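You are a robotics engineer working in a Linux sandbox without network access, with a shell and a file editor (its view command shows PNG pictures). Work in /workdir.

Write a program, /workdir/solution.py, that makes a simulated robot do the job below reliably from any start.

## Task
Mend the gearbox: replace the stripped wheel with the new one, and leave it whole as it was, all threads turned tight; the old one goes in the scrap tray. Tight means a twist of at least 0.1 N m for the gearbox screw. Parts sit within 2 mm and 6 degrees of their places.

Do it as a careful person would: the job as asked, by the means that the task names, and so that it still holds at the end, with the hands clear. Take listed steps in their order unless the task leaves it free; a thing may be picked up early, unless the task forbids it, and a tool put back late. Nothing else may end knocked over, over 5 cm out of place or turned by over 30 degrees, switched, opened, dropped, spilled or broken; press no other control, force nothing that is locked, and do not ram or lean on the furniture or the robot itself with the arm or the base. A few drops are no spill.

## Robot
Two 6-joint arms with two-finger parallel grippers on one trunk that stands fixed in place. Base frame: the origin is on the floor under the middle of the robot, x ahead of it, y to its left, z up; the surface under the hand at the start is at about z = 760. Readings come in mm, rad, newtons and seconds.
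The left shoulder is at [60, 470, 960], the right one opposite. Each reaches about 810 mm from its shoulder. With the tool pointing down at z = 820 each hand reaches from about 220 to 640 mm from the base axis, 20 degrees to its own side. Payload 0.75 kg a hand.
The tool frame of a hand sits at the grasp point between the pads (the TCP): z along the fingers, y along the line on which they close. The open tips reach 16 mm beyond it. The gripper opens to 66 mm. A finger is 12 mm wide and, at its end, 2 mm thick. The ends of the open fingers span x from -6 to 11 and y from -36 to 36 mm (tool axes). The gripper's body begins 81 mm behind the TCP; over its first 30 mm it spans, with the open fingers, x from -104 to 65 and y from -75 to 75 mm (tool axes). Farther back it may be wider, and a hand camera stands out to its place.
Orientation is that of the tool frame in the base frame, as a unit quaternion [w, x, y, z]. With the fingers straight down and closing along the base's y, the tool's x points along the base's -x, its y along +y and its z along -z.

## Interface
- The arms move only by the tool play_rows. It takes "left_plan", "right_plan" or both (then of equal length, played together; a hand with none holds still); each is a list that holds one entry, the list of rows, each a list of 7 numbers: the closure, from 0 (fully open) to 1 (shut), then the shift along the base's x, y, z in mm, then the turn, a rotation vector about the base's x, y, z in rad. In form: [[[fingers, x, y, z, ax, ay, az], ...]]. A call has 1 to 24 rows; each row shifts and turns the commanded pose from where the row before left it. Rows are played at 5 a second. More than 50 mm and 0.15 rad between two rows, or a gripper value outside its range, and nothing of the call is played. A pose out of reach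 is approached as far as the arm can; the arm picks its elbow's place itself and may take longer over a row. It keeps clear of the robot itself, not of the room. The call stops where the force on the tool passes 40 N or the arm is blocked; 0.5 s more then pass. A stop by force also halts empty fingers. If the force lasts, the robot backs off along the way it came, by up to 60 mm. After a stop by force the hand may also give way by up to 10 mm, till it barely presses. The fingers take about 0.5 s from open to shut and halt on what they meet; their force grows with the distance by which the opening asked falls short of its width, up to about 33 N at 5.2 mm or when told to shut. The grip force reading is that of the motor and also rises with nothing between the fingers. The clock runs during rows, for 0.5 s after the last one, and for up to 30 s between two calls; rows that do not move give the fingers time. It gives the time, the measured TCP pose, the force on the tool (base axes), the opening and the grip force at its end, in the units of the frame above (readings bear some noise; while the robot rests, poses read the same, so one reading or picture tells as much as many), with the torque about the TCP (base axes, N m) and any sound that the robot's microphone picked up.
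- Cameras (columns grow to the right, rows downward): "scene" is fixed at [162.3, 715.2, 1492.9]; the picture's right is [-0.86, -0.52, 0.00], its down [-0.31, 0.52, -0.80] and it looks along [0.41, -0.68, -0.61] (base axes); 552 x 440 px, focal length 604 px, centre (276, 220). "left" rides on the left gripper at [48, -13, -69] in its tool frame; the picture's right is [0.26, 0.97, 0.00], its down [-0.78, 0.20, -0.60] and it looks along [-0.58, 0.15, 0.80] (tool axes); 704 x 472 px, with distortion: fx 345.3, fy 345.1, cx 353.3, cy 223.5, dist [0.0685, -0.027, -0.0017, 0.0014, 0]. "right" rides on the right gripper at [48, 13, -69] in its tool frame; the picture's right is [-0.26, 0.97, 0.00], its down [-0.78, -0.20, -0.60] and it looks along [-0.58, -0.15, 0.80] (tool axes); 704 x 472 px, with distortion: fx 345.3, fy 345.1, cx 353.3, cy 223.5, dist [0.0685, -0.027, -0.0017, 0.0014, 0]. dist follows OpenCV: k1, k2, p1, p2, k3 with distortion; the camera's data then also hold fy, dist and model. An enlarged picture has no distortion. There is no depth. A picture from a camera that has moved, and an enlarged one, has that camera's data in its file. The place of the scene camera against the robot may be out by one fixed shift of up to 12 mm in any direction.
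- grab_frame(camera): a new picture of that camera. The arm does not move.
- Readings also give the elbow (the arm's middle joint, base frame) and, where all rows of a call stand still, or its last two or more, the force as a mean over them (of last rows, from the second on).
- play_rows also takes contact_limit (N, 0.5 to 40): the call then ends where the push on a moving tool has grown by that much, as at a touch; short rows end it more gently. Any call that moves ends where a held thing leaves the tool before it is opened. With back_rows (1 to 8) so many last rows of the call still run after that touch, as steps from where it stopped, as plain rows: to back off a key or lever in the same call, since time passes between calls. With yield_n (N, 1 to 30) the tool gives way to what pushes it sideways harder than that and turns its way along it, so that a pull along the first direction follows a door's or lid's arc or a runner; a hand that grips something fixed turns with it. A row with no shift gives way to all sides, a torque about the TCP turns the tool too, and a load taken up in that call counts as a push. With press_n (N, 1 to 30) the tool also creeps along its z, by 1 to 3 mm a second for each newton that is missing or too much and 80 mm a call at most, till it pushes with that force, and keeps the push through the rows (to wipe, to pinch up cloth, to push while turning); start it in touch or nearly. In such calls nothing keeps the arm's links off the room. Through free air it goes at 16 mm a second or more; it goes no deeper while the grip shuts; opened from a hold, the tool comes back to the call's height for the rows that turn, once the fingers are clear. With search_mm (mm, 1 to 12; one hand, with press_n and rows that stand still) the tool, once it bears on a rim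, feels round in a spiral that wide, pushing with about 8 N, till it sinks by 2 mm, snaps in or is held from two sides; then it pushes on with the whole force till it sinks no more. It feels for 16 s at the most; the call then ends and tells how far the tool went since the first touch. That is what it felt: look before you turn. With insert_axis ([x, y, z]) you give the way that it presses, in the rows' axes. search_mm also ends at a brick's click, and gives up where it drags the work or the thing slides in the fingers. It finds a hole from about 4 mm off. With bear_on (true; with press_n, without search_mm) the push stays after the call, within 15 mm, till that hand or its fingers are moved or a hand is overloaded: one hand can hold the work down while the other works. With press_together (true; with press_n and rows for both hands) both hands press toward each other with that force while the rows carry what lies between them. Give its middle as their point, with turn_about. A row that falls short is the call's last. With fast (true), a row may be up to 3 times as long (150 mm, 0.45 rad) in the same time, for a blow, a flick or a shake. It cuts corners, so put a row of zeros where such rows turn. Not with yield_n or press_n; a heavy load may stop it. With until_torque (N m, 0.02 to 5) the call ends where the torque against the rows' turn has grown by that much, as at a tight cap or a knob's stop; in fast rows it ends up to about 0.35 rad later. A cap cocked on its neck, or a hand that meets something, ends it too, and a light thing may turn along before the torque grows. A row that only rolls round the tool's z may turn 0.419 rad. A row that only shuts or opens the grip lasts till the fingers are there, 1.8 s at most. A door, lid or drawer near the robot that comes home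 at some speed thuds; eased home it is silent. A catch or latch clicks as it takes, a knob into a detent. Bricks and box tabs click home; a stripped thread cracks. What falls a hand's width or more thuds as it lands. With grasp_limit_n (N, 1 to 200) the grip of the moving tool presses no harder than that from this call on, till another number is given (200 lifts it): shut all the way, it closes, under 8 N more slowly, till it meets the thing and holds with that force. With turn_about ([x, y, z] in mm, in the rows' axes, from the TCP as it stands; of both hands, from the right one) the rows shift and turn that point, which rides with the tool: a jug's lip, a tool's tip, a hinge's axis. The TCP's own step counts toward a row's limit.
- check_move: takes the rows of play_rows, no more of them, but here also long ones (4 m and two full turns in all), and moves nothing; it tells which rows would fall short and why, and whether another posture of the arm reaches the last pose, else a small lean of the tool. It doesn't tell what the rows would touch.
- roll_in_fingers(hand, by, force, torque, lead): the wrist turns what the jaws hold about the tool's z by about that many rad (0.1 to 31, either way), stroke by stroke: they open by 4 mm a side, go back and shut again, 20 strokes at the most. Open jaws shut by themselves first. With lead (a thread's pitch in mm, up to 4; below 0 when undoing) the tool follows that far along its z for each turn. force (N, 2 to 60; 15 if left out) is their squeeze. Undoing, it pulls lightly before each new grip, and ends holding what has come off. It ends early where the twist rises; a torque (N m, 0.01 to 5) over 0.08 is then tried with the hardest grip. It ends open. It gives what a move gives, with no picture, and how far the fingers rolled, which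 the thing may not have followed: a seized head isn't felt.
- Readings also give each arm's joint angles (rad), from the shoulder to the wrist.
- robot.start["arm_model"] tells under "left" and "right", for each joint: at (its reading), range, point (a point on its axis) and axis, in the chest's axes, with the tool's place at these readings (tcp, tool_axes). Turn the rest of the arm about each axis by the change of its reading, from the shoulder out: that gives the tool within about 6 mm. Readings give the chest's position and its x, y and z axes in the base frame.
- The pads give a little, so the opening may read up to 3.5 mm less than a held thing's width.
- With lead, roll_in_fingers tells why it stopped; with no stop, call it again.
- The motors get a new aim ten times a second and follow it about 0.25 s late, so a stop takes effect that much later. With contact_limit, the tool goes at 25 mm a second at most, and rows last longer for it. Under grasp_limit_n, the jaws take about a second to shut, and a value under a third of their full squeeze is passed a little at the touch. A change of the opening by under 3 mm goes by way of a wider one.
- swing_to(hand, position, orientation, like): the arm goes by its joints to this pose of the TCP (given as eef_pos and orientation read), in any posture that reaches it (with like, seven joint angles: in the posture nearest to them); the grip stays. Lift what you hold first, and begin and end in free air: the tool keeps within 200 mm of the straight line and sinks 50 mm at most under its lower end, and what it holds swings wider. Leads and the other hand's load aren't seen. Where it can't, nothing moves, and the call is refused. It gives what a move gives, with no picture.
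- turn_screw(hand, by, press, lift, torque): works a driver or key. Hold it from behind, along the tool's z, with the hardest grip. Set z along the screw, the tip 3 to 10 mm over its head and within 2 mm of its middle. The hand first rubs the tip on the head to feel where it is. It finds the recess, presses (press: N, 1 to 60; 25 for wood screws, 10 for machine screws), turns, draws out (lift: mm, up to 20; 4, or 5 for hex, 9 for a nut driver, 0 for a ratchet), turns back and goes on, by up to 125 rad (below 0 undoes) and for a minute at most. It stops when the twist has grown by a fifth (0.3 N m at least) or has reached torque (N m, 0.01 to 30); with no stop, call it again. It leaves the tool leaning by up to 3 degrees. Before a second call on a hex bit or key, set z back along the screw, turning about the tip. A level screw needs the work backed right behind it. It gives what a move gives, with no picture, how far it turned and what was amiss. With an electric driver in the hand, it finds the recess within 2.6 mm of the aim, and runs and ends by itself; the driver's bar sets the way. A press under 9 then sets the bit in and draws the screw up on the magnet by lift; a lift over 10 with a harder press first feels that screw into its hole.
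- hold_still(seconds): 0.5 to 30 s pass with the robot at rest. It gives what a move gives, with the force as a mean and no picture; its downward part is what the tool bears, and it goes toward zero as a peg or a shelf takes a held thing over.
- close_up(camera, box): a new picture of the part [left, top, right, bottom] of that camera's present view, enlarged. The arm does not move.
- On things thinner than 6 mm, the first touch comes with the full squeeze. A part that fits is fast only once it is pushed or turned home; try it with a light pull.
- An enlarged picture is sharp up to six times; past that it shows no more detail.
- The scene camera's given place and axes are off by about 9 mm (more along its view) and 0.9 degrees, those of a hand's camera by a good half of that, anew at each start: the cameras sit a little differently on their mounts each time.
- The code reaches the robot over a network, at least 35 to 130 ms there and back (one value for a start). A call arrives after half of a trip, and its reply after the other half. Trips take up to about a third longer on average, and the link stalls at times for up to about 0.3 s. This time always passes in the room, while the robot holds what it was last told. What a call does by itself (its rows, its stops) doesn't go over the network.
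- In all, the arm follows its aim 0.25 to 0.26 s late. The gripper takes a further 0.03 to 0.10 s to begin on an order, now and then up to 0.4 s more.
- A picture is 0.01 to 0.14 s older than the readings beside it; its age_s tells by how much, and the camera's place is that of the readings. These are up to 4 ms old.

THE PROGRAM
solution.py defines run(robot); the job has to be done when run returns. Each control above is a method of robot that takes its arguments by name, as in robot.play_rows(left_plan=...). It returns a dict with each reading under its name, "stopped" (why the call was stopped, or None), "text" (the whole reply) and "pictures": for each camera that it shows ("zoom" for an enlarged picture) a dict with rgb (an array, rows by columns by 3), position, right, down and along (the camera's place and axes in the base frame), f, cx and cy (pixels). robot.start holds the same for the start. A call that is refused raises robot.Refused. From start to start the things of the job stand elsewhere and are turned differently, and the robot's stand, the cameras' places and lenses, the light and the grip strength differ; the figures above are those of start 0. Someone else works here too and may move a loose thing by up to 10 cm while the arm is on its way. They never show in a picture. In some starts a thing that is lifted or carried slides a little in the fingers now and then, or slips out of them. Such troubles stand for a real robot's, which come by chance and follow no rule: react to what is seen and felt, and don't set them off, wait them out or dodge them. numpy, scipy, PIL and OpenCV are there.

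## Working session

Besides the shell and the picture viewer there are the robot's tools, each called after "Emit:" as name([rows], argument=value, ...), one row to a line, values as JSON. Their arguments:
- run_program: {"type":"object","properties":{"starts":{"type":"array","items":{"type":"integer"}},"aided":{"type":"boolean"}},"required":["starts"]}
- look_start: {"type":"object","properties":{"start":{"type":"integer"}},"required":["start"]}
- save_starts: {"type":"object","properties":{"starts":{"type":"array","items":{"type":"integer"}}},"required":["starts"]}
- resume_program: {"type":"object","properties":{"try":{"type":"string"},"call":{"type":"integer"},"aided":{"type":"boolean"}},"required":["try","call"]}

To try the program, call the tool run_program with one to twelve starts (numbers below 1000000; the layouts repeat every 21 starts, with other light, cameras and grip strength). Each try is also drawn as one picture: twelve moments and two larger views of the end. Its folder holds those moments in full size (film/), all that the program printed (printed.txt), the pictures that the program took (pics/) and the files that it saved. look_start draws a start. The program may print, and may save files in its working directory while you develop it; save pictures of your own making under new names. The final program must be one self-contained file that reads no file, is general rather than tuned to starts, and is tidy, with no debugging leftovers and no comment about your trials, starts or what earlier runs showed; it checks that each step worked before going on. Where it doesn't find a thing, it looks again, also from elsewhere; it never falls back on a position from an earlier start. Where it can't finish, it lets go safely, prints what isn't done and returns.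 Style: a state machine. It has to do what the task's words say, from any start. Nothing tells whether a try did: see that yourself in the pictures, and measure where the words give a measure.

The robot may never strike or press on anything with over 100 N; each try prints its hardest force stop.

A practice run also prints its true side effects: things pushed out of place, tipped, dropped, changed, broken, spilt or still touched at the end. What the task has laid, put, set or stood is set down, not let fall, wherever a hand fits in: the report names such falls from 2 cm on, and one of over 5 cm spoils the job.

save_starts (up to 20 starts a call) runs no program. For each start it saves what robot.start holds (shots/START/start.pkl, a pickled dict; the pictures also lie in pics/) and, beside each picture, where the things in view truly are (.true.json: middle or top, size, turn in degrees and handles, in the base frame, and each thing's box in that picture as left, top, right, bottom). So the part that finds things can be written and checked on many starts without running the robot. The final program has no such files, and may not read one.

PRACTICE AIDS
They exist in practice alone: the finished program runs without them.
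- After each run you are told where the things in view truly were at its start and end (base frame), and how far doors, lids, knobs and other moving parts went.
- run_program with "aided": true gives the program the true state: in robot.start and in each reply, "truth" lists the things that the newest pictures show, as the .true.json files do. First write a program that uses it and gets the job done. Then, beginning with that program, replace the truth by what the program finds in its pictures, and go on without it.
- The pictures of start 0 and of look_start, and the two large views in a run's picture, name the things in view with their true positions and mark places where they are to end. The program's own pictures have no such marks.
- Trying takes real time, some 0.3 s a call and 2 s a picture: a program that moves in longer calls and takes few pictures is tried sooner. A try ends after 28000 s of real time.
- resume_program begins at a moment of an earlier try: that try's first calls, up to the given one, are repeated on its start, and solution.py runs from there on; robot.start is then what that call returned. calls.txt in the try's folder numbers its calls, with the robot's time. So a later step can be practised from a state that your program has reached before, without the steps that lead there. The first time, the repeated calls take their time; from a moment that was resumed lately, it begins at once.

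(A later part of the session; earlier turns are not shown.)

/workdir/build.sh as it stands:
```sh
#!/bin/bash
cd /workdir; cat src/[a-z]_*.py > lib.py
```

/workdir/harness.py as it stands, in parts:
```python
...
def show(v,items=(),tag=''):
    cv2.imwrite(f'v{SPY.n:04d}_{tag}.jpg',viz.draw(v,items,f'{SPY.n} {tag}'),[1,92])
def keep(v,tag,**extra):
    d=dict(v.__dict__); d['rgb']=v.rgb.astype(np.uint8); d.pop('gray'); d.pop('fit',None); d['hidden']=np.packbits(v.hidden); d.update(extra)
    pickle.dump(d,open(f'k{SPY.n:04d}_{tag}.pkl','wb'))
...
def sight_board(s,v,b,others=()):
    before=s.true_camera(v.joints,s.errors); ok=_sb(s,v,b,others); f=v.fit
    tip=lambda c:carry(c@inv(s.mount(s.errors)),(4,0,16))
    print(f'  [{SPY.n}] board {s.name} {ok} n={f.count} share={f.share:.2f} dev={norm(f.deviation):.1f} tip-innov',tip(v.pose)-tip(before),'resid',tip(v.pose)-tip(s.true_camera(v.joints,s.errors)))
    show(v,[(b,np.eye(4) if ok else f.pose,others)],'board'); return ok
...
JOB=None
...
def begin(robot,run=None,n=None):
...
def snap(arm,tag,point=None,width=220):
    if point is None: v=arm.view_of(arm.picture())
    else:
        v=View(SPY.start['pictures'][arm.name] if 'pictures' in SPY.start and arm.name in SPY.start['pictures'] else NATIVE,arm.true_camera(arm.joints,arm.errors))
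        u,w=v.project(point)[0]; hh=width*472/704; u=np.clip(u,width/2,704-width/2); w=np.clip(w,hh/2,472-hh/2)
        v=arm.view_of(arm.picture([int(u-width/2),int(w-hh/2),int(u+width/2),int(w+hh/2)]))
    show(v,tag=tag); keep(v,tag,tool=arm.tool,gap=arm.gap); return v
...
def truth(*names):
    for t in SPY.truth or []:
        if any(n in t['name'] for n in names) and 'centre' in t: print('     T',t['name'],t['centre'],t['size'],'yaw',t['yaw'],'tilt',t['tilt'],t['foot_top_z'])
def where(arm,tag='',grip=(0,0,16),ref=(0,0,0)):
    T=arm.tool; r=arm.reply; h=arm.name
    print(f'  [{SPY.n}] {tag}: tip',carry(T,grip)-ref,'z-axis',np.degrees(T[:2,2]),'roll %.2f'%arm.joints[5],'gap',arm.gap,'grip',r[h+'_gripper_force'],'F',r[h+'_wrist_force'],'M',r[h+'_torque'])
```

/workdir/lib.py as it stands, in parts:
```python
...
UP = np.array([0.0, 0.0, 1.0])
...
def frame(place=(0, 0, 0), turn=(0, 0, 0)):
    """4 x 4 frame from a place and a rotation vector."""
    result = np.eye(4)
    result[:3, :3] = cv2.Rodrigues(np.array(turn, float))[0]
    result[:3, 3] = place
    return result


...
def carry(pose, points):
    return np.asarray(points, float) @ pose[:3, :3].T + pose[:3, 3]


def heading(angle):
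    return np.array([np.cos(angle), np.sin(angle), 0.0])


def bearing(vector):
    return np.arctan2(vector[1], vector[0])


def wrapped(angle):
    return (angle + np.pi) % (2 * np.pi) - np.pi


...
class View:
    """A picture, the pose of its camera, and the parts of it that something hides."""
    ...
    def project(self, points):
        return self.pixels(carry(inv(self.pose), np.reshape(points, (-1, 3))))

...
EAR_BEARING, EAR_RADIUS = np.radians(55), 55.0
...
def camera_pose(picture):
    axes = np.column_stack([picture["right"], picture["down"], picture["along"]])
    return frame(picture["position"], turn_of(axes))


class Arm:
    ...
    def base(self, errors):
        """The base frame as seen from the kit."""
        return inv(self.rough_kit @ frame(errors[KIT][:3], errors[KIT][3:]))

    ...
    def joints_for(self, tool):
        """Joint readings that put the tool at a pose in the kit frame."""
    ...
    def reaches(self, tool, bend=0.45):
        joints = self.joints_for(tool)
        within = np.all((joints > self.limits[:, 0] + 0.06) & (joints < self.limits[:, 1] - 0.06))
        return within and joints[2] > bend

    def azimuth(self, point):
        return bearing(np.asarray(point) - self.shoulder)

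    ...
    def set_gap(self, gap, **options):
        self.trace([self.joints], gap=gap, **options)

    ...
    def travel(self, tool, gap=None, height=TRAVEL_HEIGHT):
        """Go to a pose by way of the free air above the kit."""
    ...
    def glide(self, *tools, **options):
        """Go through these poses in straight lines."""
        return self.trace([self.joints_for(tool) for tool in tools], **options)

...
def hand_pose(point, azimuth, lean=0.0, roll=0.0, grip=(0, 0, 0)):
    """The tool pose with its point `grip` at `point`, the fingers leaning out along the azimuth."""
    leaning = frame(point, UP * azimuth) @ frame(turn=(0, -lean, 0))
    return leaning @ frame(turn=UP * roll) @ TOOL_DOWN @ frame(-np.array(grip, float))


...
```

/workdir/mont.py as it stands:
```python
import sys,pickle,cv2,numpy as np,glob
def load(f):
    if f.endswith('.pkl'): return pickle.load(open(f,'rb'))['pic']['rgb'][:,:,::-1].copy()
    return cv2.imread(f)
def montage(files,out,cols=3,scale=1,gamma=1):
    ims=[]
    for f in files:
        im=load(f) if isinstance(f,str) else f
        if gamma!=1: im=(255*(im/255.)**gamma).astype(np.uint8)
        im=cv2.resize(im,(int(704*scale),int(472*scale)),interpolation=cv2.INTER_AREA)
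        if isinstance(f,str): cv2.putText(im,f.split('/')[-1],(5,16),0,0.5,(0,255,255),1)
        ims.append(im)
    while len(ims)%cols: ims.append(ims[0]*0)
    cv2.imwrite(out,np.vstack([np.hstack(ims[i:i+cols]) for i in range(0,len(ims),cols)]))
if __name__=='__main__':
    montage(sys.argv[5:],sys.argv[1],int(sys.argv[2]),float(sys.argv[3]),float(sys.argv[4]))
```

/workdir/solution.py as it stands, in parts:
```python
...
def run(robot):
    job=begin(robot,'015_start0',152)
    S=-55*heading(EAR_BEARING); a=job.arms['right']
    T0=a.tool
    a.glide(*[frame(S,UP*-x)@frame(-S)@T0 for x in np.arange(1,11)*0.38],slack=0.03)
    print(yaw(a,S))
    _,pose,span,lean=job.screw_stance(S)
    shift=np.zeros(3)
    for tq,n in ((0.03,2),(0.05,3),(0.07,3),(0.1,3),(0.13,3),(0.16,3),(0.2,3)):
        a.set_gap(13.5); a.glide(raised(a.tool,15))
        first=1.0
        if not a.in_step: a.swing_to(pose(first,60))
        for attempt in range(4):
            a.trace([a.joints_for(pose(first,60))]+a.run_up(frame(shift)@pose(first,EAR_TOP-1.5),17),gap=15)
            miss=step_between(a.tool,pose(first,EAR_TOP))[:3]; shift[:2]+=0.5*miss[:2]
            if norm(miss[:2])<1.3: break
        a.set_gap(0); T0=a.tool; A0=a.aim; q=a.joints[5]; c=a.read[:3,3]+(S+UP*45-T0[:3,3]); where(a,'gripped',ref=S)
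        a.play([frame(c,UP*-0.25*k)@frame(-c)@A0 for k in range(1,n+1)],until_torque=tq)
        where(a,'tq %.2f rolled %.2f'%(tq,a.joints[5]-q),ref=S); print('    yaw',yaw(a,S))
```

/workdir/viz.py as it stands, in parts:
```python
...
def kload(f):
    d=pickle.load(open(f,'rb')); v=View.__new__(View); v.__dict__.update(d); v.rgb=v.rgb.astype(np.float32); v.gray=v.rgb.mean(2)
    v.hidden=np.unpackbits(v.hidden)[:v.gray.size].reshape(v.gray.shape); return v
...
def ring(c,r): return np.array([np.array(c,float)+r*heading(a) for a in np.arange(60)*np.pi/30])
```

Emit:
resume_program(try="015_start0", call=152, aided=true)

```text
start 0: the program ran to its end; ended at 424 s after 4 calls; force stops 0; side effects: none; picture: runs/023_start0/film.png
truly, at the start (base frame, mm): wheel middle [479.0, 178.0, 786.0], turned 69.0 degrees; gearbox cover middle [405.0, -10.0, 824.0], turned -125.0 degrees; gearbox screw middle [437.0, 35.0, 812.0], turned -90.0 degrees; gearbox screw middle [374.0, -55.0, 812.0], turned -90.0 degrees; scrap top [500.0, -280.0, 776.0], turned -90.0 degrees; yellow stubby screwdriver middle [375.0, -261.0, 820.0], turned 96.0 degrees; spare wiper motor middle [423.0, -69.0, 802.0], turned -90.0 degrees; gearbox kit board middle [445.0, -30.0, 784.0], turned -90.0 degrees; scrap tray middle [500.0, -280.0, 785.0], turned -90.0 degrees; red motor switch middle [638.0, -260.0, 878.0], turned to 12.0 degrees (shut -12.0, open 12.0); black switch box middle [638.0, -260.0, 865.0], turned -90.0 degrees
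truly, at the end (base frame, mm): wheel middle [479.0, 179.0, 786.0], turned 69.0 degrees; gearbox cover middle [404.0, -10.0, 824.0], turned -125.0 degrees; gearbox screw middle [373.0, -55.0, 812.0], turned -87.0 degrees; spare wiper motor middle [422.0, -70.0, 802.0], turned -90.0 degrees; gearbox kit board middle [445.0, -30.0, 784.0], turned -90.0 degrees; scrap tray middle [500.0, -280.0, 785.0], turned -90.0 degrees; red battery lead middle [693.0, -100.0, 880.0]; black switch box middle [638.0, -260.0, 865.0], turned -90.0 degrees; red motor switch middle [638.0, -260.0, 878.0], turned to 12.0 degrees (shut -12.0, open 12.0); red crocodile clip middle [759.0, -128.0, 963.0], turned -85.0 degrees; lead battery middle [793.0, -131.0, 908.0], turned -85.0 degrees; black battery lead middle [751.0, -277.0, 895.0]; red supply lead middle [650.0, -400.0, 861.0]
truly, parts that move: red motor switch turns from -12 (shut) to 12 (open) degrees: 12 at the start, 12 to 12 on the way, 12 at the end
[-87.0]
Traceback (most recent call last):
  File "/workdir/harness.py", line 69, in run
    try: f(robot)
         ~^^^^^^^
  File "solution.py", line 18, in run
    if not a.in_step: a.swing_to(pose(first,60))
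           ^^^^^^^^^
AttributeError: 'Arm' object has no attribute 'in_step'
END calls 156 t 423.9
```

```bash
cd /workdir; cat runs/023_start0/printed.txt | grep -v 'play_rows: $' | cut -c1-250
```

```text
[-87.0]
Traceback (most recent call last):
  File "/workdir/harness.py", line 69, in run
    try: f(robot)
         ~^^^^^^^
  File "solution.py", line 18, in run
    if not a.in_step: a.swing_to(pose(first,60))
           ^^^^^^^^^
AttributeError: 'Arm' object has no attribute 'in_step'
END calls 156 t 423.9
```

```bash
cd /workdir; sed -i "s/S=-55\*heading(EAR_BEARING); a=job.arms\['right'\]/&; a.in_step=True/" solution.py
```

```text
(no output)
```

Emit:
resume_program(try="015_start0", call=152, aided=true)

```text
start 0: the program ran to its end; ended at 490 s after 47 calls; force stops 0; side effects: gb screw1 is still touched; picture: runs/024_start0/film.png
truly, at the start (base frame, mm): wheel middle [479.0, 178.0, 786.0], turned 69.0 degrees; gearbox cover middle [405.0, -10.0, 824.0], turned -125.0 degrees; gearbox screw middle [437.0, 35.0, 812.0], turned -90.0 degrees; gearbox screw middle [374.0, -55.0, 812.0], turned -90.0 degrees; scrap top [500.0, -280.0, 776.0], turned -90.0 degrees; yellow stubby screwdriver middle [375.0, -261.0, 820.0], turned 96.0 degrees; spare wiper motor middle [423.0, -69.0, 802.0], turned -90.0 degrees; gearbox kit board middle [445.0, -30.0, 784.0], turned -90.0 degrees; scrap tray middle [500.0, -280.0, 785.0], turned -90.0 degrees; red motor switch middle [638.0, -260.0, 878.0], turned to 12.0 degrees (shut -12.0, open 12.0); black switch box middle [638.0, -260.0, 865.0], turned -90.0 degrees
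truly, at the end (base frame, mm): wheel middle [479.0, 179.0, 786.0], turned 69.0 degrees; gearbox cover middle [404.0, -11.0, 824.0], turned -125.0 degrees; gearbox screw middle [436.0, 34.0, 812.0], turned -90.0 degrees; gearbox screw middle [373.0, -56.0, 811.0], turned -174.0 degrees; spare wiper motor middle [423.0, -70.0, 802.0], turned -90.0 degrees; gearbox kit board middle [445.0, -30.0, 784.0], turned -90.0 degrees; scrap tray middle [500.0, -280.0, 785.0], turned -90.0 degrees; red battery lead middle [693.0, -100.0, 880.0]; black switch box middle [638.0, -260.0, 865.0], turned -90.0 degrees; red motor switch middle [638.0, -260.0, 878.0], turned to 12.0 degrees (shut -12.0, open 12.0); red crocodile clip middle [759.0, -128.0, 963.0], turned -85.0 degrees; lead battery middle [793.0, -131.0, 908.0], turned -85.0 degrees; black battery lead middle [751.0, -277.0, 895.0]; red supply lead middle [650.0, -400.0, 861.0]
truly, parts that move: red motor switch turns from -12 (shut) to 12 (open) degrees: 12 at the start, 12 to 12 on the way, 12 at the end
[-87.0]
  [159] gripped: tip [-1.84  2.79 43.63] z-axis [ 0.57 -0.47] roll -0.97 gap 9.4 grip 33.6 F [-5.1, -6.8, -2.1] M [0.25, 0.03, 0.01]
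  [160] play_rows: 
  [160] tq 0.03 rolled 0.50: tip [-0.2   2.82 44.  ] z-axis [ 1.6  -0.89] roll -0.47 gap 9.4 grip 33.5 F [-6.0, -7.8, -3.2] M [0.34, 0.03, 0.13]
    yaw [-114.0]
  [165] gripped: tip [-1.95  2.76 43.82] z-axis [ 0.53 -0.67] roll -0.97 gap 9.7 grip 32.5 F [-2.9, -3.9, 0.5] M [0.2, -0.02, 0.02]
  [166] play_rows: 
  [166] tq 0.05 rolled 0.76: tip [ 0.45  2.13 44.29] z-axis [ 1.95 -1.42] roll -0.21 gap 9.3 grip 32.6 F [0.6, 1.5, 0.2] M [0.13, 0.01, 0.07]
    yaw [-149.0]
  [171] gripped: tip [-1.3   1.34 43.58] z-axis [ 0.46 -0.6 ] roll -0.97 gap 9.7 grip 33.0 F [-5.5, -6.6, -0.7] M [0.21, -0.02, 0.04]
  [172] STOP play_rows: stopped in row 6 (right hand): the torque grew by the amount asked; the commanded pose is now the measured one
  [172] play_rows: stopped in row 6 (right hand): the torque grew by the amount asked; the commanded pose is now the measured one
  [172] tq 0.07 rolled 0.66: tip [-0.27  0.32 44.36] z-axis [ 1.63 -1.46] roll -0.31 gap 9.1 grip 33.2 F [0.0, -0.3, 0.9] M [-0.05, 0.11, -0.1]
    yaw [-164.0]
  [176] swing_to: 
  [179] gripped: tip [-1.48  1.22 43.78] z-axis [-0.61 -0.49] roll -0.97 gap 9.6 grip 33.1 F [-6.8, -9.7, -1.7] M [0.14, -0.1, -0.02]
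  [180] play_rows: 
  [180] tq 0.10 rolled 0.75: tip [ 0.56  1.04 43.71] z-axis [ 0.97 -0.38] roll -0.22 gap 9.5 grip 32.6 F [3.6, 5.9, 0.2] M [0.18, 0.06, 0.12]
    yaw [-169.0]
  [185] gripped: tip [-2.15  0.88 43.95] z-axis [-0.48 -0.45] roll -0.97 gap 9.4 grip 33.1 F [-4.9, -7.2, 0.2] M [0.2, -0.17, -0.04]
  [186] play_rows: 
  [186] tq 0.13 rolled 0.75: tip [ 0.41  0.81 43.66] z-axis [ 0.85 -0.57] roll -0.22 gap 9.4 grip 33.1 F [0.9, 2.2, 1.0] M [0.11, 0.02, 0.17]
    yaw [-171.0]
  [191] gripped: tip [-1.83  1.98 43.83] z-axis [-0.52 -0.51] roll -0.97 gap 9.7 grip 32.8 F [-4.2, -3.8, -2.1] M [0.0, 0.15, -0.07]
  [192] play_rows: 
  [192] tq 0.16 rolled 0.75: tip [ 0.56  1.47 44.04] z-axis [ 1.07 -0.53] roll -0.22 gap 9.5 grip 32.1 F [5.3, 8.5, 0.8] M [0.01, 0.03, 0.28]
    yaw [-173.0]
  [197] gripped: tip [-1.58  1.66 43.76] z-axis [-0.39 -0.34] roll -0.97 gap 9.5 grip 33.0 F [-6.3, -7.0, -3.5] M [0.16, -0.05, -0.01]
  [198] play_rows: 
  [198] tq 0.20 rolled 0.75: tip [ 0.58  0.77 43.62] z-axis [ 1.   -0.81] roll -0.22 gap 9.4 grip 32.7 F [6.7, 10.1, 1.7] M [-0.06, 0.21, 0.18]
    yaw [-174.0]
END calls 199 t 489.8
```

```bash
cd /workdir; cat runs/024_start0/printed.txt | grep -v 'play_rows: $' | cut -c1-250 | head -20
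```

```text
[-87.0]
  [159] gripped: tip [-1.84  2.79 43.63] z-axis [ 0.57 -0.47] roll -0.97 gap 9.4 grip 33.6 F [-5.1, -6.8, -2.1] M [0.25, 0.03, 0.01]
  [160] tq 0.03 rolled 0.50: tip [-0.2   2.82 44.  ] z-axis [ 1.6  -0.89] roll -0.47 gap 9.4 grip 33.5 F [-6.0, -7.8, -3.2] M [0.34, 0.03, 0.13]
    yaw [-114.0]
  [165] gripped: tip [-1.95  2.76 43.82] z-axis [ 0.53 -0.67] roll -0.97 gap 9.7 grip 32.5 F [-2.9, -3.9, 0.5] M [0.2, -0.02, 0.02]
  [166] tq 0.05 rolled 0.76: tip [ 0.45  2.13 44.29] z-axis [ 1.95 -1.42] roll -0.21 gap 9.3 grip 32.6 F [0.6, 1.5, 0.2] M [0.13, 0.01, 0.07]
    yaw [-149.0]
  [171] gripped: tip [-1.3   1.34 43.58] z-axis [ 0.46 -0.6 ] roll -0.97 gap 9.7 grip 33.0 F [-5.5, -6.6, -0.7] M [0.21, -0.02, 0.04]
  [172] STOP play_rows: stopped in row 6 (right hand): the torque grew by the amount asked; the commanded pose is now the measured one
  [172] play_rows: stopped in row 6 (right hand): the torque grew by the amount asked; the commanded pose is now the measured one
  [172] tq 0.07 rolled 0.66: tip [-0.27  0.32 44.36] z-axis [ 1.63 -1.46] roll -0.31 gap 9.1 grip 33.2 F [0.0, -0.3, 0.9] M [-0.05, 0.11, -0.1]
    yaw [-164.0]
  [176] swing_to: 
  [179] gripped: tip [-1.48  1.22 43.78] z-axis [-0.61 -0.49] roll -0.97 gap 9.6 grip 33.1 F [-6.8, -9.7, -1.7] M [0.14, -0.1, -0.02]
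  [180] tq 0.10 rolled 0.75: tip [ 0.56  1.04 43.71] z-axis [ 0.97 -0.38] roll -0.22 gap 9.5 grip 32.6 F [3.6, 5.9, 0.2] M [0.18, 0.06, 0.12]
    yaw [-169.0]
  [185] gripped: tip [-2.15  0.88 43.95] z-axis [-0.48 -0.45] roll -0.97 gap 9.4 grip 33.1 F [-4.9, -7.2, 0.2] M [0.2, -0.17, -0.04]
  [186] tq 0.13 rolled 0.75: tip [ 0.41  0.81 43.66] z-axis [ 0.85 -0.57] roll -0.22 gap 9.4 grip 33.1 F [0.9, 2.2, 1.0] M [0.11, 0.02, 0.17]
    yaw [-171.0]
  [191] gripped: tip [-1.83  1.98 43.83] z-axis [-0.52 -0.51] roll -0.97 gap 9.7 grip 32.8 F [-4.2, -3.8, -2.1] M [0.0, 0.15, -0.07]
```

```bash
cd /workdir; cat > solution.py <<'E'
import sys; sys.path.insert(0,'/workdir')
import harness
from harness import *
@guarded
def run(robot):
    job=begin(robot,'020_start0',48)
    a=job.arms['right']; l=job.arms['left']
    S=-55*heading(EAR_BEARING)
    tip=carry(a.tool,(3,0,75)); print(a.tool,tip)
    for P,roll in (((-40,75,110),2.4),((60,60,120),1.8)):
        P=np.array(P,float); d=tip-P
        T=hand_pose(P,bearing(d)+np.pi,roll=0)
        T=hand_pose(P,l.azimuth(P),lean=0.0,roll=wrapped(bearing(d)-l.azimuth(P)))
        print(l.reaches(T),l.joints_for(T))
        l.travel(T,gap=66); v=snap(l,'l'); l.sight_board(v,job.board); keep(v,'l',rt=a.tool)
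        v=snap(l,'lz',tip+UP*10,200); keep(v,'lz',rt=a.tool)
    truth('driver')
E
./build.sh
```

```text
(no output)
```

Emit:
resume_program(try="020_start0", call=48, aided=true)

```text
start 0: the program ran to its end; ended at 107 s after 1 calls; force stops 0; side effects: gb driver is still touched; picture: runs/025_start0/film.png
truly, at the start (base frame, mm): wheel middle [479.0, 178.0, 786.0], turned 69.0 degrees; gearbox cover middle [405.0, -10.0, 824.0], turned -125.0 degrees; gearbox screw middle [437.0, 35.0, 812.0], turned -90.0 degrees; gearbox screw middle [374.0, -55.0, 812.0], turned -90.0 degrees; scrap top [500.0, -280.0, 776.0], turned -90.0 degrees; yellow stubby screwdriver middle [375.0, -261.0, 820.0], turned 96.0 degrees; spare wiper motor middle [423.0, -69.0, 802.0], turned -90.0 degrees; gearbox kit board middle [445.0, -30.0, 784.0], turned -90.0 degrees; scrap tray middle [500.0, -280.0, 785.0], turned -90.0 degrees; red motor switch middle [638.0, -260.0, 878.0], turned to 12.0 degrees (shut -12.0, open 12.0); black switch box middle [638.0, -260.0, 865.0], turned -90.0 degrees
truly, at the end (base frame, mm): wheel middle [479.0, 178.0, 786.0], turned 69.0 degrees; gearbox cover middle [405.0, -10.0, 824.0], turned -125.0 degrees; gearbox screw middle [437.0, 35.0, 812.0], turned -90.0 degrees; gearbox screw middle [374.0, -55.0, 812.0], turned -90.0 degrees; yellow stubby screwdriver middle [395.0, -94.0, 872.0], turned -104.0 degrees; spare wiper motor middle [423.0, -69.0, 802.0], turned -90.0 degrees; gearbox kit board middle [445.0, -30.0, 784.0], turned -90.0 degrees; scrap tray middle [500.0, -280.0, 785.0], turned -90.0 degrees; red battery lead middle [693.0, -100.0, 880.0]; red motor switch middle [638.0,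 -260.0, 878.0], turned to 12.0 degrees (shut -12.0, open 12.0); black switch box middle [638.0, -260.0, 865.0], turned -90.0 degrees; gearbox leaflet middle [724.0, 256.0, 893.0], turned -91.0 degrees; red crocodile clip middle [759.0, -128.0, 963.0], turned -85.0 degrees; lead battery middle [793.0, -131.0, 908.0], turned -85.0 degrees; black battery lead middle [751.0, -277.0, 895.0]; red supply lead middle [650.0, -400.0, 861.0]
truly, parts that move: red motor switch turns from -12 (shut) to 12 (open) degrees: 12 at the start, 12 to 12 on the way, 12 at the end
[[ -0.6   -0.8    0.   -31.53]
 [ -0.8    0.6   -0.01 -42.92]
 [  0.01  -0.01  -1.   148.18]
 [  0.     0.     0.     1.  ]] [-33.18 -45.9   73.2 ]
True [ 0.92  0.62  1.25 -0.01  1.29 -0.65]
  [49] STOP play_rows: stopped in row 15 (left hand): the arm was blocked (hand on the other arm); the commanded pose is now the measured one
Traceback (most recent call last):
  File "/workdir/harness.py", line 69, in run
    try: f(robot)
         ~^^^^^^^
  File "solution.py", line 15, in run
    l.travel(T,gap=66); v=snap(l,'l'); l.sight_board(v,job.board); keep(v,'l',rt=a.tool)
    ~~~~~~~~^^^^^^^^^^
  File "/workdir/lib.py", line 505, in travel
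    raise Trouble(f"the {self.name} arm was stopped on its way: {stopped}")
lib.Trouble: the left arm was stopped on its way: stopped in row 15 (left hand): the arm was blocked (hand on the other arm); the commanded pose is now the measured one
END calls 49 t 107.2
```

```bash
cd /workdir; python3 mont.py v/m.png 2 1 0.8 runs/025_start0/v0*_l*.jpg
```

```text
[ WARN:0@0.013] global loadsave.cpp:275 findDecoder imread_('runs/025_start0/v0*_l*.jpg'): can't open/read file: check file path/integrity
Traceback (most recent call last):
  File "/workdir/mont.py", line 16, in <module>
    montage(sys.argv[5:],sys.argv[1],int(sys.argv[2]),float(sys.argv[3]),float(sys.argv[4]))
    ~~~~~~~^^^^^^^^^^^^^^^^^^^^^^^^^^^^^^^^^^^^^^^^^^^^^^^^^^^^^^^^^^^^^^^^^^^^^^^^^^^^^^^^^
  File "/workdir/mont.py", line 9, in montage
    if gamma!=1: im=(255*(im/255.)**gamma).astype(np.uint8)
                          ~~^~~~~
TypeError: unsupported operand type(s) for /: 'NoneType' and 'float'
```

View /workdir/v/m.png

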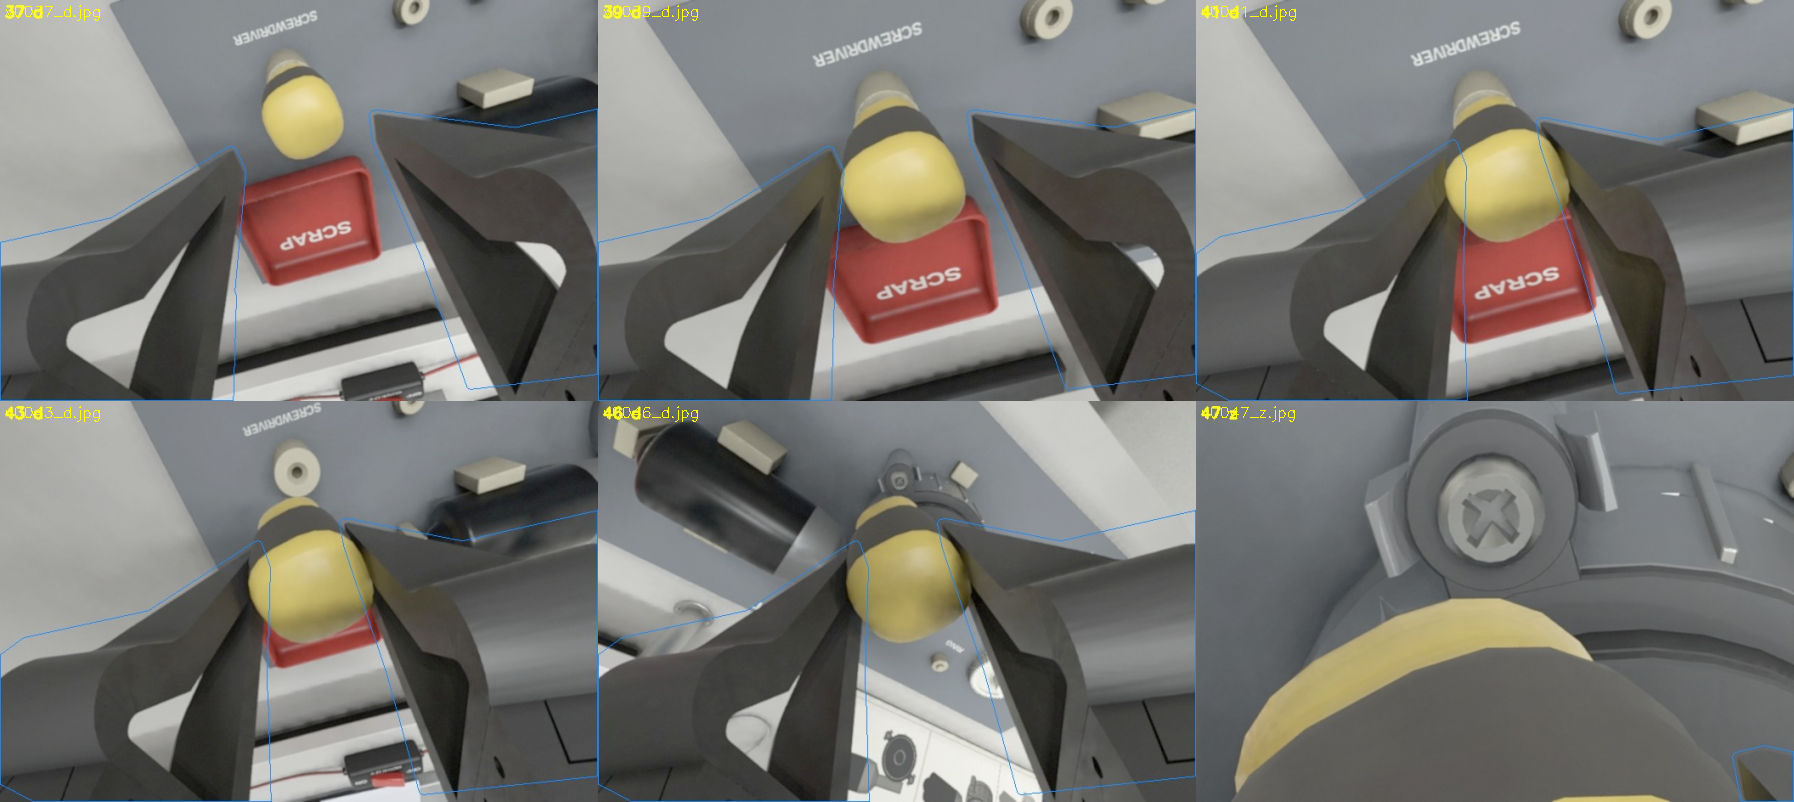

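```bash
cd /workdir; cat >> harness.py <<'E'
def scene(tag,point,width=100):
    p=NATIVE_SCENE if 'scene' not in SPY.start.get('pictures',{}) else SPY.start['pictures']['scene']
    a=JOB.arms['right']; v=View(p,a.base(a.errors)@camera_pose(p)); u,w=v.project(point)[0]; hh=width*440/552
    q=SPY.close_up(camera='scene',box=[int(u-width/2),int(w-hh/2),int(u+width/2),int(w+hh/2)])['pictures']['zoom']
    v=View(q,a.base(a.errors)@camera_pose(q)); show(v,tag=tag); keep(v,tag); return v
NATIVE_SCENE=pickle.load(open('/workdir/shots/0/start.pkl','rb'))['pictures']['scene']
E
cat > solution.py <<'E'
import sys; sys.path.insert(0,'/workdir')
from harness import *
@guarded
def run(robot):
    job=begin(robot,'019_start0',34)
    a=job.arms['right']
    tilt=frame(turn=np.radians(7)*heading(np.radians(6)))
    C=np.array([-30,-251,48.]); G=frame(C)@tilt
    def at(h): return G@hand_pose(UP*h,0,roll=0,grip=(3,0,0))
    a.travel(at(80),gap=50)
    a.glide(at(55),at(40),learn=0.5); where(a,ref=C)
    a.set_gap(0); where(a,ref=C); snap(a,'d'); truth('driver')
    a.glide(at(60),at(85),at(110)); where(a,ref=C); snap(a,'d'); truth('driver')
    S=-55*heading(EAR_BEARING)
    for roll in (0,1.57):
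        a.travel(hand_pose(S+UP*155,a.azimuth(S),roll=roll,grip=(3,0,0)),height=165); where(a,ref=S); truth('driver')
        snap(a,'z',carry(a.tool,(3,0,80)),120)
        scene('sc',carry(a.tool,(3,0,50)),130)
E
./build.sh
```

```text
(no output)
```

Emit:
resume_program(try="019_start0", call=34, aided=true)

```text
start 0: the program ran to its end; ended at 106 s after 14 calls; force stops 0; side effects: gb driver is still touched; picture: runs/026_start0/film.png
truly, at the start (base frame, mm): wheel middle [479.0, 178.0, 786.0], turned 69.0 degrees; gearbox cover middle [405.0, -10.0, 824.0], turned -125.0 degrees; gearbox screw middle [437.0, 35.0, 812.0], turned -90.0 degrees; gearbox screw middle [374.0, -55.0, 812.0], turned -90.0 degrees; scrap top [500.0, -280.0, 776.0], turned -90.0 degrees; yellow stubby screwdriver middle [375.0, -261.0, 820.0], turned 96.0 degrees; spare wiper motor middle [423.0, -69.0, 802.0], turned -90.0 degrees; gearbox kit board middle [445.0, -30.0, 784.0], turned -90.0 degrees; scrap tray middle [500.0, -280.0, 785.0], turned -90.0 degrees; red motor switch middle [638.0, -260.0, 878.0], turned to 12.0 degrees (shut -12.0, open 12.0); black switch box middle [638.0, -260.0, 865.0], turned -90.0 degrees
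truly, at the end (base frame, mm): wheel middle [479.0, 178.0, 786.0], turned 69.0 degrees; gearbox cover middle [405.0, -10.0, 824.0], turned -125.0 degrees; gearbox screw middle [437.0, 35.0, 812.0], turned -90.0 degrees; gearbox screw middle [374.0, -55.0, 812.0], turned -90.0 degrees; yellow stubby screwdriver middle [374.0, -56.0, 883.0], turned 42.0 degrees; spare wiper motor middle [423.0, -69.0, 802.0], turned -90.0 degrees; gearbox kit board middle [445.0, -30.0, 784.0], turned -90.0 degrees; scrap tray middle [500.0, -280.0, 785.0], turned -90.0 degrees; red battery lead middle [693.0, -100.0, 880.0]; red motor switch middle [638.0, -260.0, 878.0], turned to 12.0 degrees (shut -12.0, open 12.0); black switch box middle [638.0, -260.0, 865.0], turned -90.0 degrees; red crocodile clip middle [759.0, -128.0, 963.0], turned -85.0 degrees; lead battery middle [793.0, -131.0, 908.0], turned -85.0 degrees; black battery lead middle [751.0, -277.0, 895.0]; red supply lead middle [650.0, -400.0, 861.0]
truly, parts that move: red motor switch turns from -12 (shut) to 12 (open) degrees: 12 at the start, 12 to 12 on the way, 12 at the end; yellow pointer turns from 0 (shut) to 140 (open) degrees: 97 at the start, 97 to 97 on the way, 97 at the end
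  [37] : tip [ 3.76 -2.45 25.37] z-axis [-0.65  7.18] roll 0.44 gap 49.8 grip 0.1 F [1.9, 0.6, 3.1] M [-0.09, 0.08, 0.0]
  [38] : tip [ 3.34 -2.59 25.63] z-axis [-0.84  7.1 ] roll 0.43 gap 31.7 grip 33.6 F [-1.7, -0.9, 0.1] M [-0.02, -0.01, -0.08]
     T yellow stubby screwdriver [374.0, -261.0, 821.0] [95.0, 36.0, 33.0] yaw 97.0 tilt 84 [771.0, 870.0]
  [40] : tip [  4.78 -13.08  92.58] z-axis [-0.62  6.63] roll 0.46 gap 31.6 grip 32.6 F [-0.6, 0.6, -5.7] M [0.11, -0.06, 0.07]
     T yellow stubby screwdriver [376.0, -272.0, 888.0] [95.0, 36.0, 33.0] yaw 95.0 tilt 84 [839.0, 937.0]
  [42] : tip [ -1.44   2.49 135.99] z-axis [-0.15 -0.59] roll 0.02 gap 31.6 grip 33.5 F [-8.0, -11.3, -1.3] M [0.0, 0.09, -0.13]
     T yellow stubby screwdriver [370.0, -56.0, 882.0] [95.0, 36.0, 33.0] yaw -58.0 tilt 91 [834.0, 930.0]
  [46] : tip [ -1.99   1.43 137.28] z-axis [ 0.17 -0.12] roll -1.54 gap 31.6 grip 33.2 F [-1.5, -0.3, 2.3] M [0.03, -0.09, -0.12]
     T yellow stubby screwdriver [374.0, -56.0, 884.0] [95.0, 36.0, 33.0] yaw 43.0 tilt 91 [836.0, 932.0]
END calls 48 t 106.0
```

```bash
cd /workdir; python3 mont.py v/m.png 3 0.85 0.8 runs/026_start0/v0*.jpg
```

```text
(no output)
```

View /workdir/v/m.png

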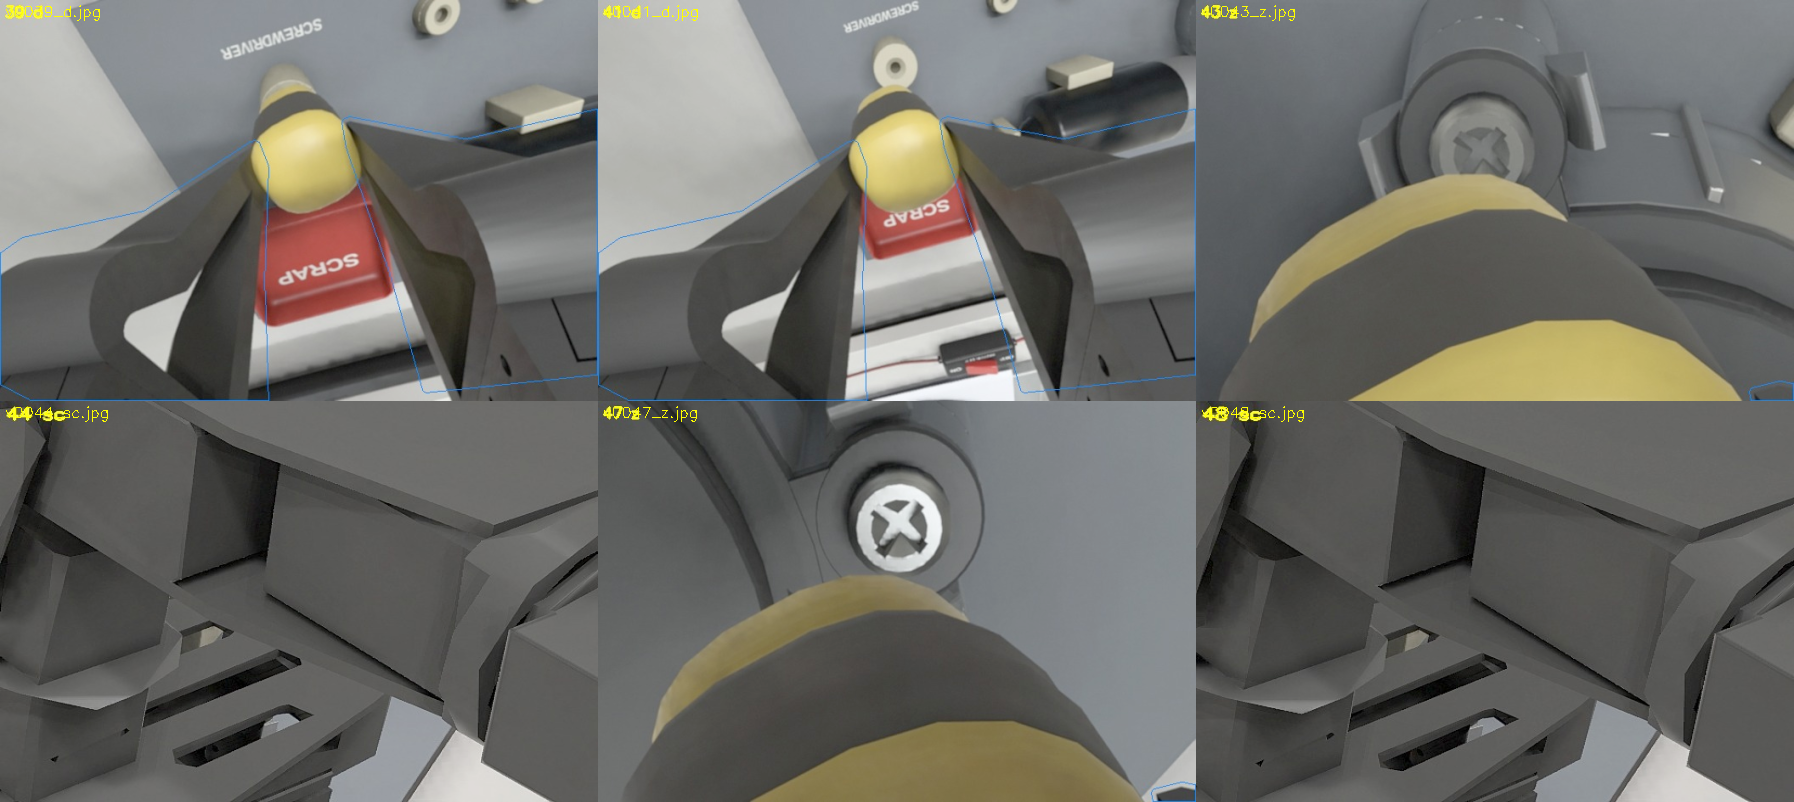

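```bash
cd /workdir; cat > solution.py <<'E'
import sys; sys.path.insert(0,'/workdir')
import harness
from harness import *
@guarded
def run(robot):
    job=begin(robot,'026_start0',48)
    a=job.arms['right']; l=job.arms['left']
    S=-55*heading(EAR_BEARING)
    P=np.array((-30,190,110),float); d=S-P
    T=hand_pose(P,bearing(d),lean=0.35)
    print(l.reaches(T),l.joints_for(T))
    l.travel(T,gap=66); v=snap(l,'l'); l.sight_board(v,job.board); keep(v,'l',rt=a.tool)
    for roll in (1.57,0,-1.57):
        a.travel(hand_pose(S+UP*155,a.azimuth(S),roll=roll,grip=(3,0,0)),height=165); where(a,ref=S)
        v=snap(l,'lz',carry(a.tool,(3,0,55)),220); keep(v,'lz',rt=a.tool); truth('driver')
        v=snap(a,'z',carry(a.tool,(3,0,40)),220);
E
./build.sh
```

```text
(no output)
```

Emit:
resume_program(try="026_start0", call=48, aided=true)

```text
start 0: the program ran to its end; ended at 122 s after 14 calls; force stops 0; side effects: gb driver is still touched; picture: runs/027_start0/film.png
truly, at the start (base frame, mm): wheel middle [479.0, 178.0, 786.0], turned 69.0 degrees; gearbox cover middle [405.0, -10.0, 824.0], turned -125.0 degrees; gearbox screw middle [437.0, 35.0, 812.0], turned -90.0 degrees; gearbox screw middle [374.0, -55.0, 812.0], turned -90.0 degrees; scrap top [500.0, -280.0, 776.0], turned -90.0 degrees; yellow stubby screwdriver middle [375.0, -261.0, 820.0], turned 96.0 degrees; spare wiper motor middle [423.0, -69.0, 802.0], turned -90.0 degrees; gearbox kit board middle [445.0, -30.0, 784.0], turned -90.0 degrees; scrap tray middle [500.0, -280.0, 785.0], turned -90.0 degrees; red motor switch middle [638.0, -260.0, 878.0], turned to 12.0 degrees (shut -12.0, open 12.0); black switch box middle [638.0, -260.0, 865.0], turned -90.0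 degrees
truly, at the end (base frame, mm): wheel middle [479.0, 178.0, 786.0], turned 69.0 degrees; gearbox cover middle [405.0, -10.0, 824.0], turned -125.0 degrees; gearbox screw middle [437.0, 35.0, 812.0], turned -90.0 degrees; gearbox screw middle [374.0, -55.0, 812.0], turned -90.0 degrees; scrap top [500.0, -280.0, 776.0], turned -90.0 degrees; yellow stubby screwdriver middle [372.0, -54.0, 885.0], turned -100.0 degrees; spare wiper motor middle [423.0, -69.0, 802.0], turned -90.0 degrees; gearbox kit board middle [445.0, -30.0, 784.0], turned -90.0 degrees; scrap tray middle [500.0, -280.0, 785.0], turned -90.0 degrees; red battery lead middle [693.0, -100.0, 880.0]; red motor switch middle [638.0, -260.0, 878.0], turned to 12.0 degrees (shut -12.0, open 12.0); black switch box middle [638.0, -260.0, 865.0], turned -90.0 degrees; gearbox leaflet middle [724.0, 256.0, 893.0], turned -91.0 degrees; red crocodile clip middle [759.0, -128.0, 963.0], turned -85.0 degrees; lead battery middle [793.0, -131.0, 908.0], turned -85.0 degrees; black battery lead middle [751.0, -277.0, 895.0]
truly, parts that move: red motor switch turns from -12 (shut) to 12 (open) degrees: 12 at the start, 12 to 12 on the way, 12 at the end; yellow pointer turns from 0 (shut) to 140 (open) degrees: 97 at the start, 97 to 97 on the way, 97 at the end
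True [ 0.61  0.27  1.87  0.39  0.86 -1.27]
  [50] board left True n=191 share=0.95 dev=0.8 tip-innov [0.26 0.66 0.17] resid [ 0.03  0.22 -0.01]
  [52] : tip [ -1.79   1.14 138.75] z-axis [0.11 0.08] roll -1.54 gap 31.6 grip 33.1 F [-8.1, -9.6, -2.0] M [-0.11, -0.02, 0.02]
     T yellow stubby screwdriver [374.0, -56.0, 885.0] [95.0, 36.0, 33.0] yaw 54.0 tilt 91 [837.0, 933.0]
  [56] : tip [  0.68   1.31 136.26] z-axis [-0.21 -0.38] roll 0.02 gap 31.6 grip 33.3 F [-8.5, -10.6, -2.0] M [-0.03, -0.09, 0.13]
     T yellow stubby screwdriver [372.0, -57.0, 882.0] [95.0, 36.0, 33.0] yaw -74.0 tilt 90 [834.0, 930.0]
  [60] : tip [  2.47  -1.08 139.71] z-axis [0.26 0.13] roll 1.59 gap 31.6 grip 32.6 F [-0.5, 0.7, 2.1] M [-0.05, 0.08, 0.13]
     T yellow stubby screwdriver [373.0, -54.0, 885.0] [95.0, 36.0, 33.0] yaw -60.0 tilt 90 [838.0, 933.0]
END calls 62 t 122.0
```

```bash
cd /workdir; python3 mont.py v/m.png 2 1.2 0.8 runs/027_start0/v0*_l*.jpg
```

```text
(no output)
```

View /workdir/v/m.png

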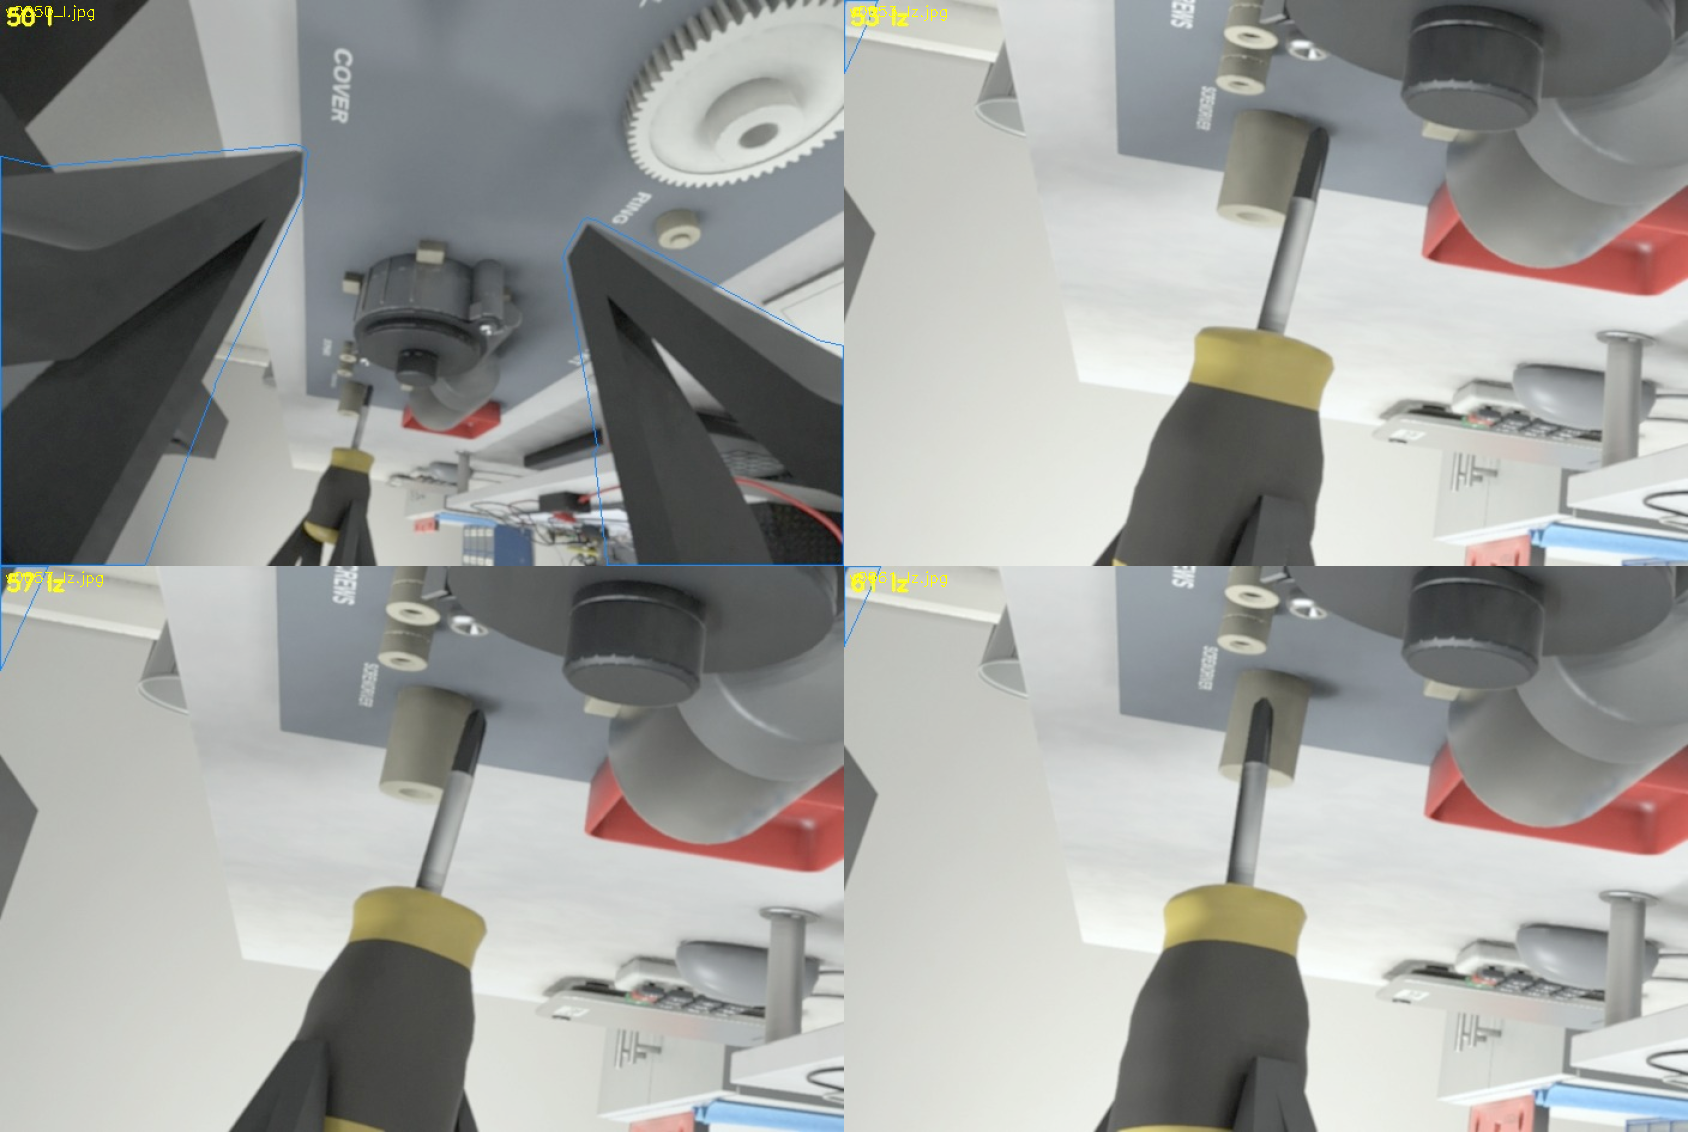

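```bash
cd /workdir; cat > an2.py <<'E'
from viz import *
from scipy.optimize import least_squares
V=[kload(f'runs/027_start0/k00{n}_lz.pkl') for n in (53,57,61)]
off=[(844,0),(0,566),(844,566)]
for name,px in (('tip',[(1321,128),(481,710),(1265,698)]),('black',[(1305,198),(463,772),(1259,763)]),('root',[(1272,331),(429,889),(1241,884)]),('collarL/R',[((1189+1319)/2,(380+410)/2),((353+470)/2,(941+967)/2),((1165+1298)/2,(950+957)/2)])):
    uv=[(np.array(p)-o)/1.2 for p,o in zip(px,off)]
    f=lambda x:np.concatenate([v.project(carry(v.rt,x[:3])+x[3:])[0]-u for v,u in zip(V,uv)]+[x[3:]*3])
    r=least_squares(f,[3,0,70,0,0,0]); print(name,r.x,r.fun)
E
python3 an2.py
```

```text
tip [ 3.26 -9.48 89.59 -0.92 -0.04 -0.01] [ 2.09 -2.58 -1.71  0.93  1.74  2.19 -2.75 -0.12 -0.03]
black [ 3.56 -7.28 74.7  -0.55 -0.02 -0.01] [ 1.64 -3.15 -1.67  1.35  1.26  2.15 -1.65 -0.07 -0.02]
root [ 4.08 -4.07 48.73 -0.6  -0.02 -0.01] [ 2.45 -7.08 -2.59  3.13  1.41  4.33 -1.8  -0.07 -0.03]
collarL/R [ 3.68 -2.97 35.88 -0.82 -0.03 -0.01] [ 1.86 -4.62 -1.38  2.58  1.25  2.46 -2.47 -0.09 -0.02]
```

```bash
cd /workdir; cat > an2.py <<'E'
from viz import *
V=[kload(f) for f in ('runs/020_start0/k0043_d.pkl','runs/026_start0/k0041_d.pkl','runs/027_start0/k0053_lz.pkl','runs/027_start0/k0057_lz.pkl')]
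ims=[]
for v in V:
    im=(255*(v.rgb[:,:,::-1]/255.)**0.7).astype(np.uint8).copy()
    c=v.project((-30,-250,30))[0]; k=6 if v.focal[0]<400 else 3
    M=np.array([[k,0,352-k*c[0]],[0,k,236-k*c[1]]]); im=cv2.warpAffine(im,M,(704,472),flags=cv2.INTER_CUBIC)
    for z,r in ((0,12),(36,12),(36,4),(36,3)):
        p=v.project(ring((-30,-250,z),r))@M[:,:2].T+M[:,2]; cv2.polylines(im,[(p*16).astype(np.int32)],True,(0,0,255),1,cv2.LINE_AA,4)
    ims.append(im)
montage(ims,'v/m.png',2)
E
python3 an2.py
```

```text
(no output)
```

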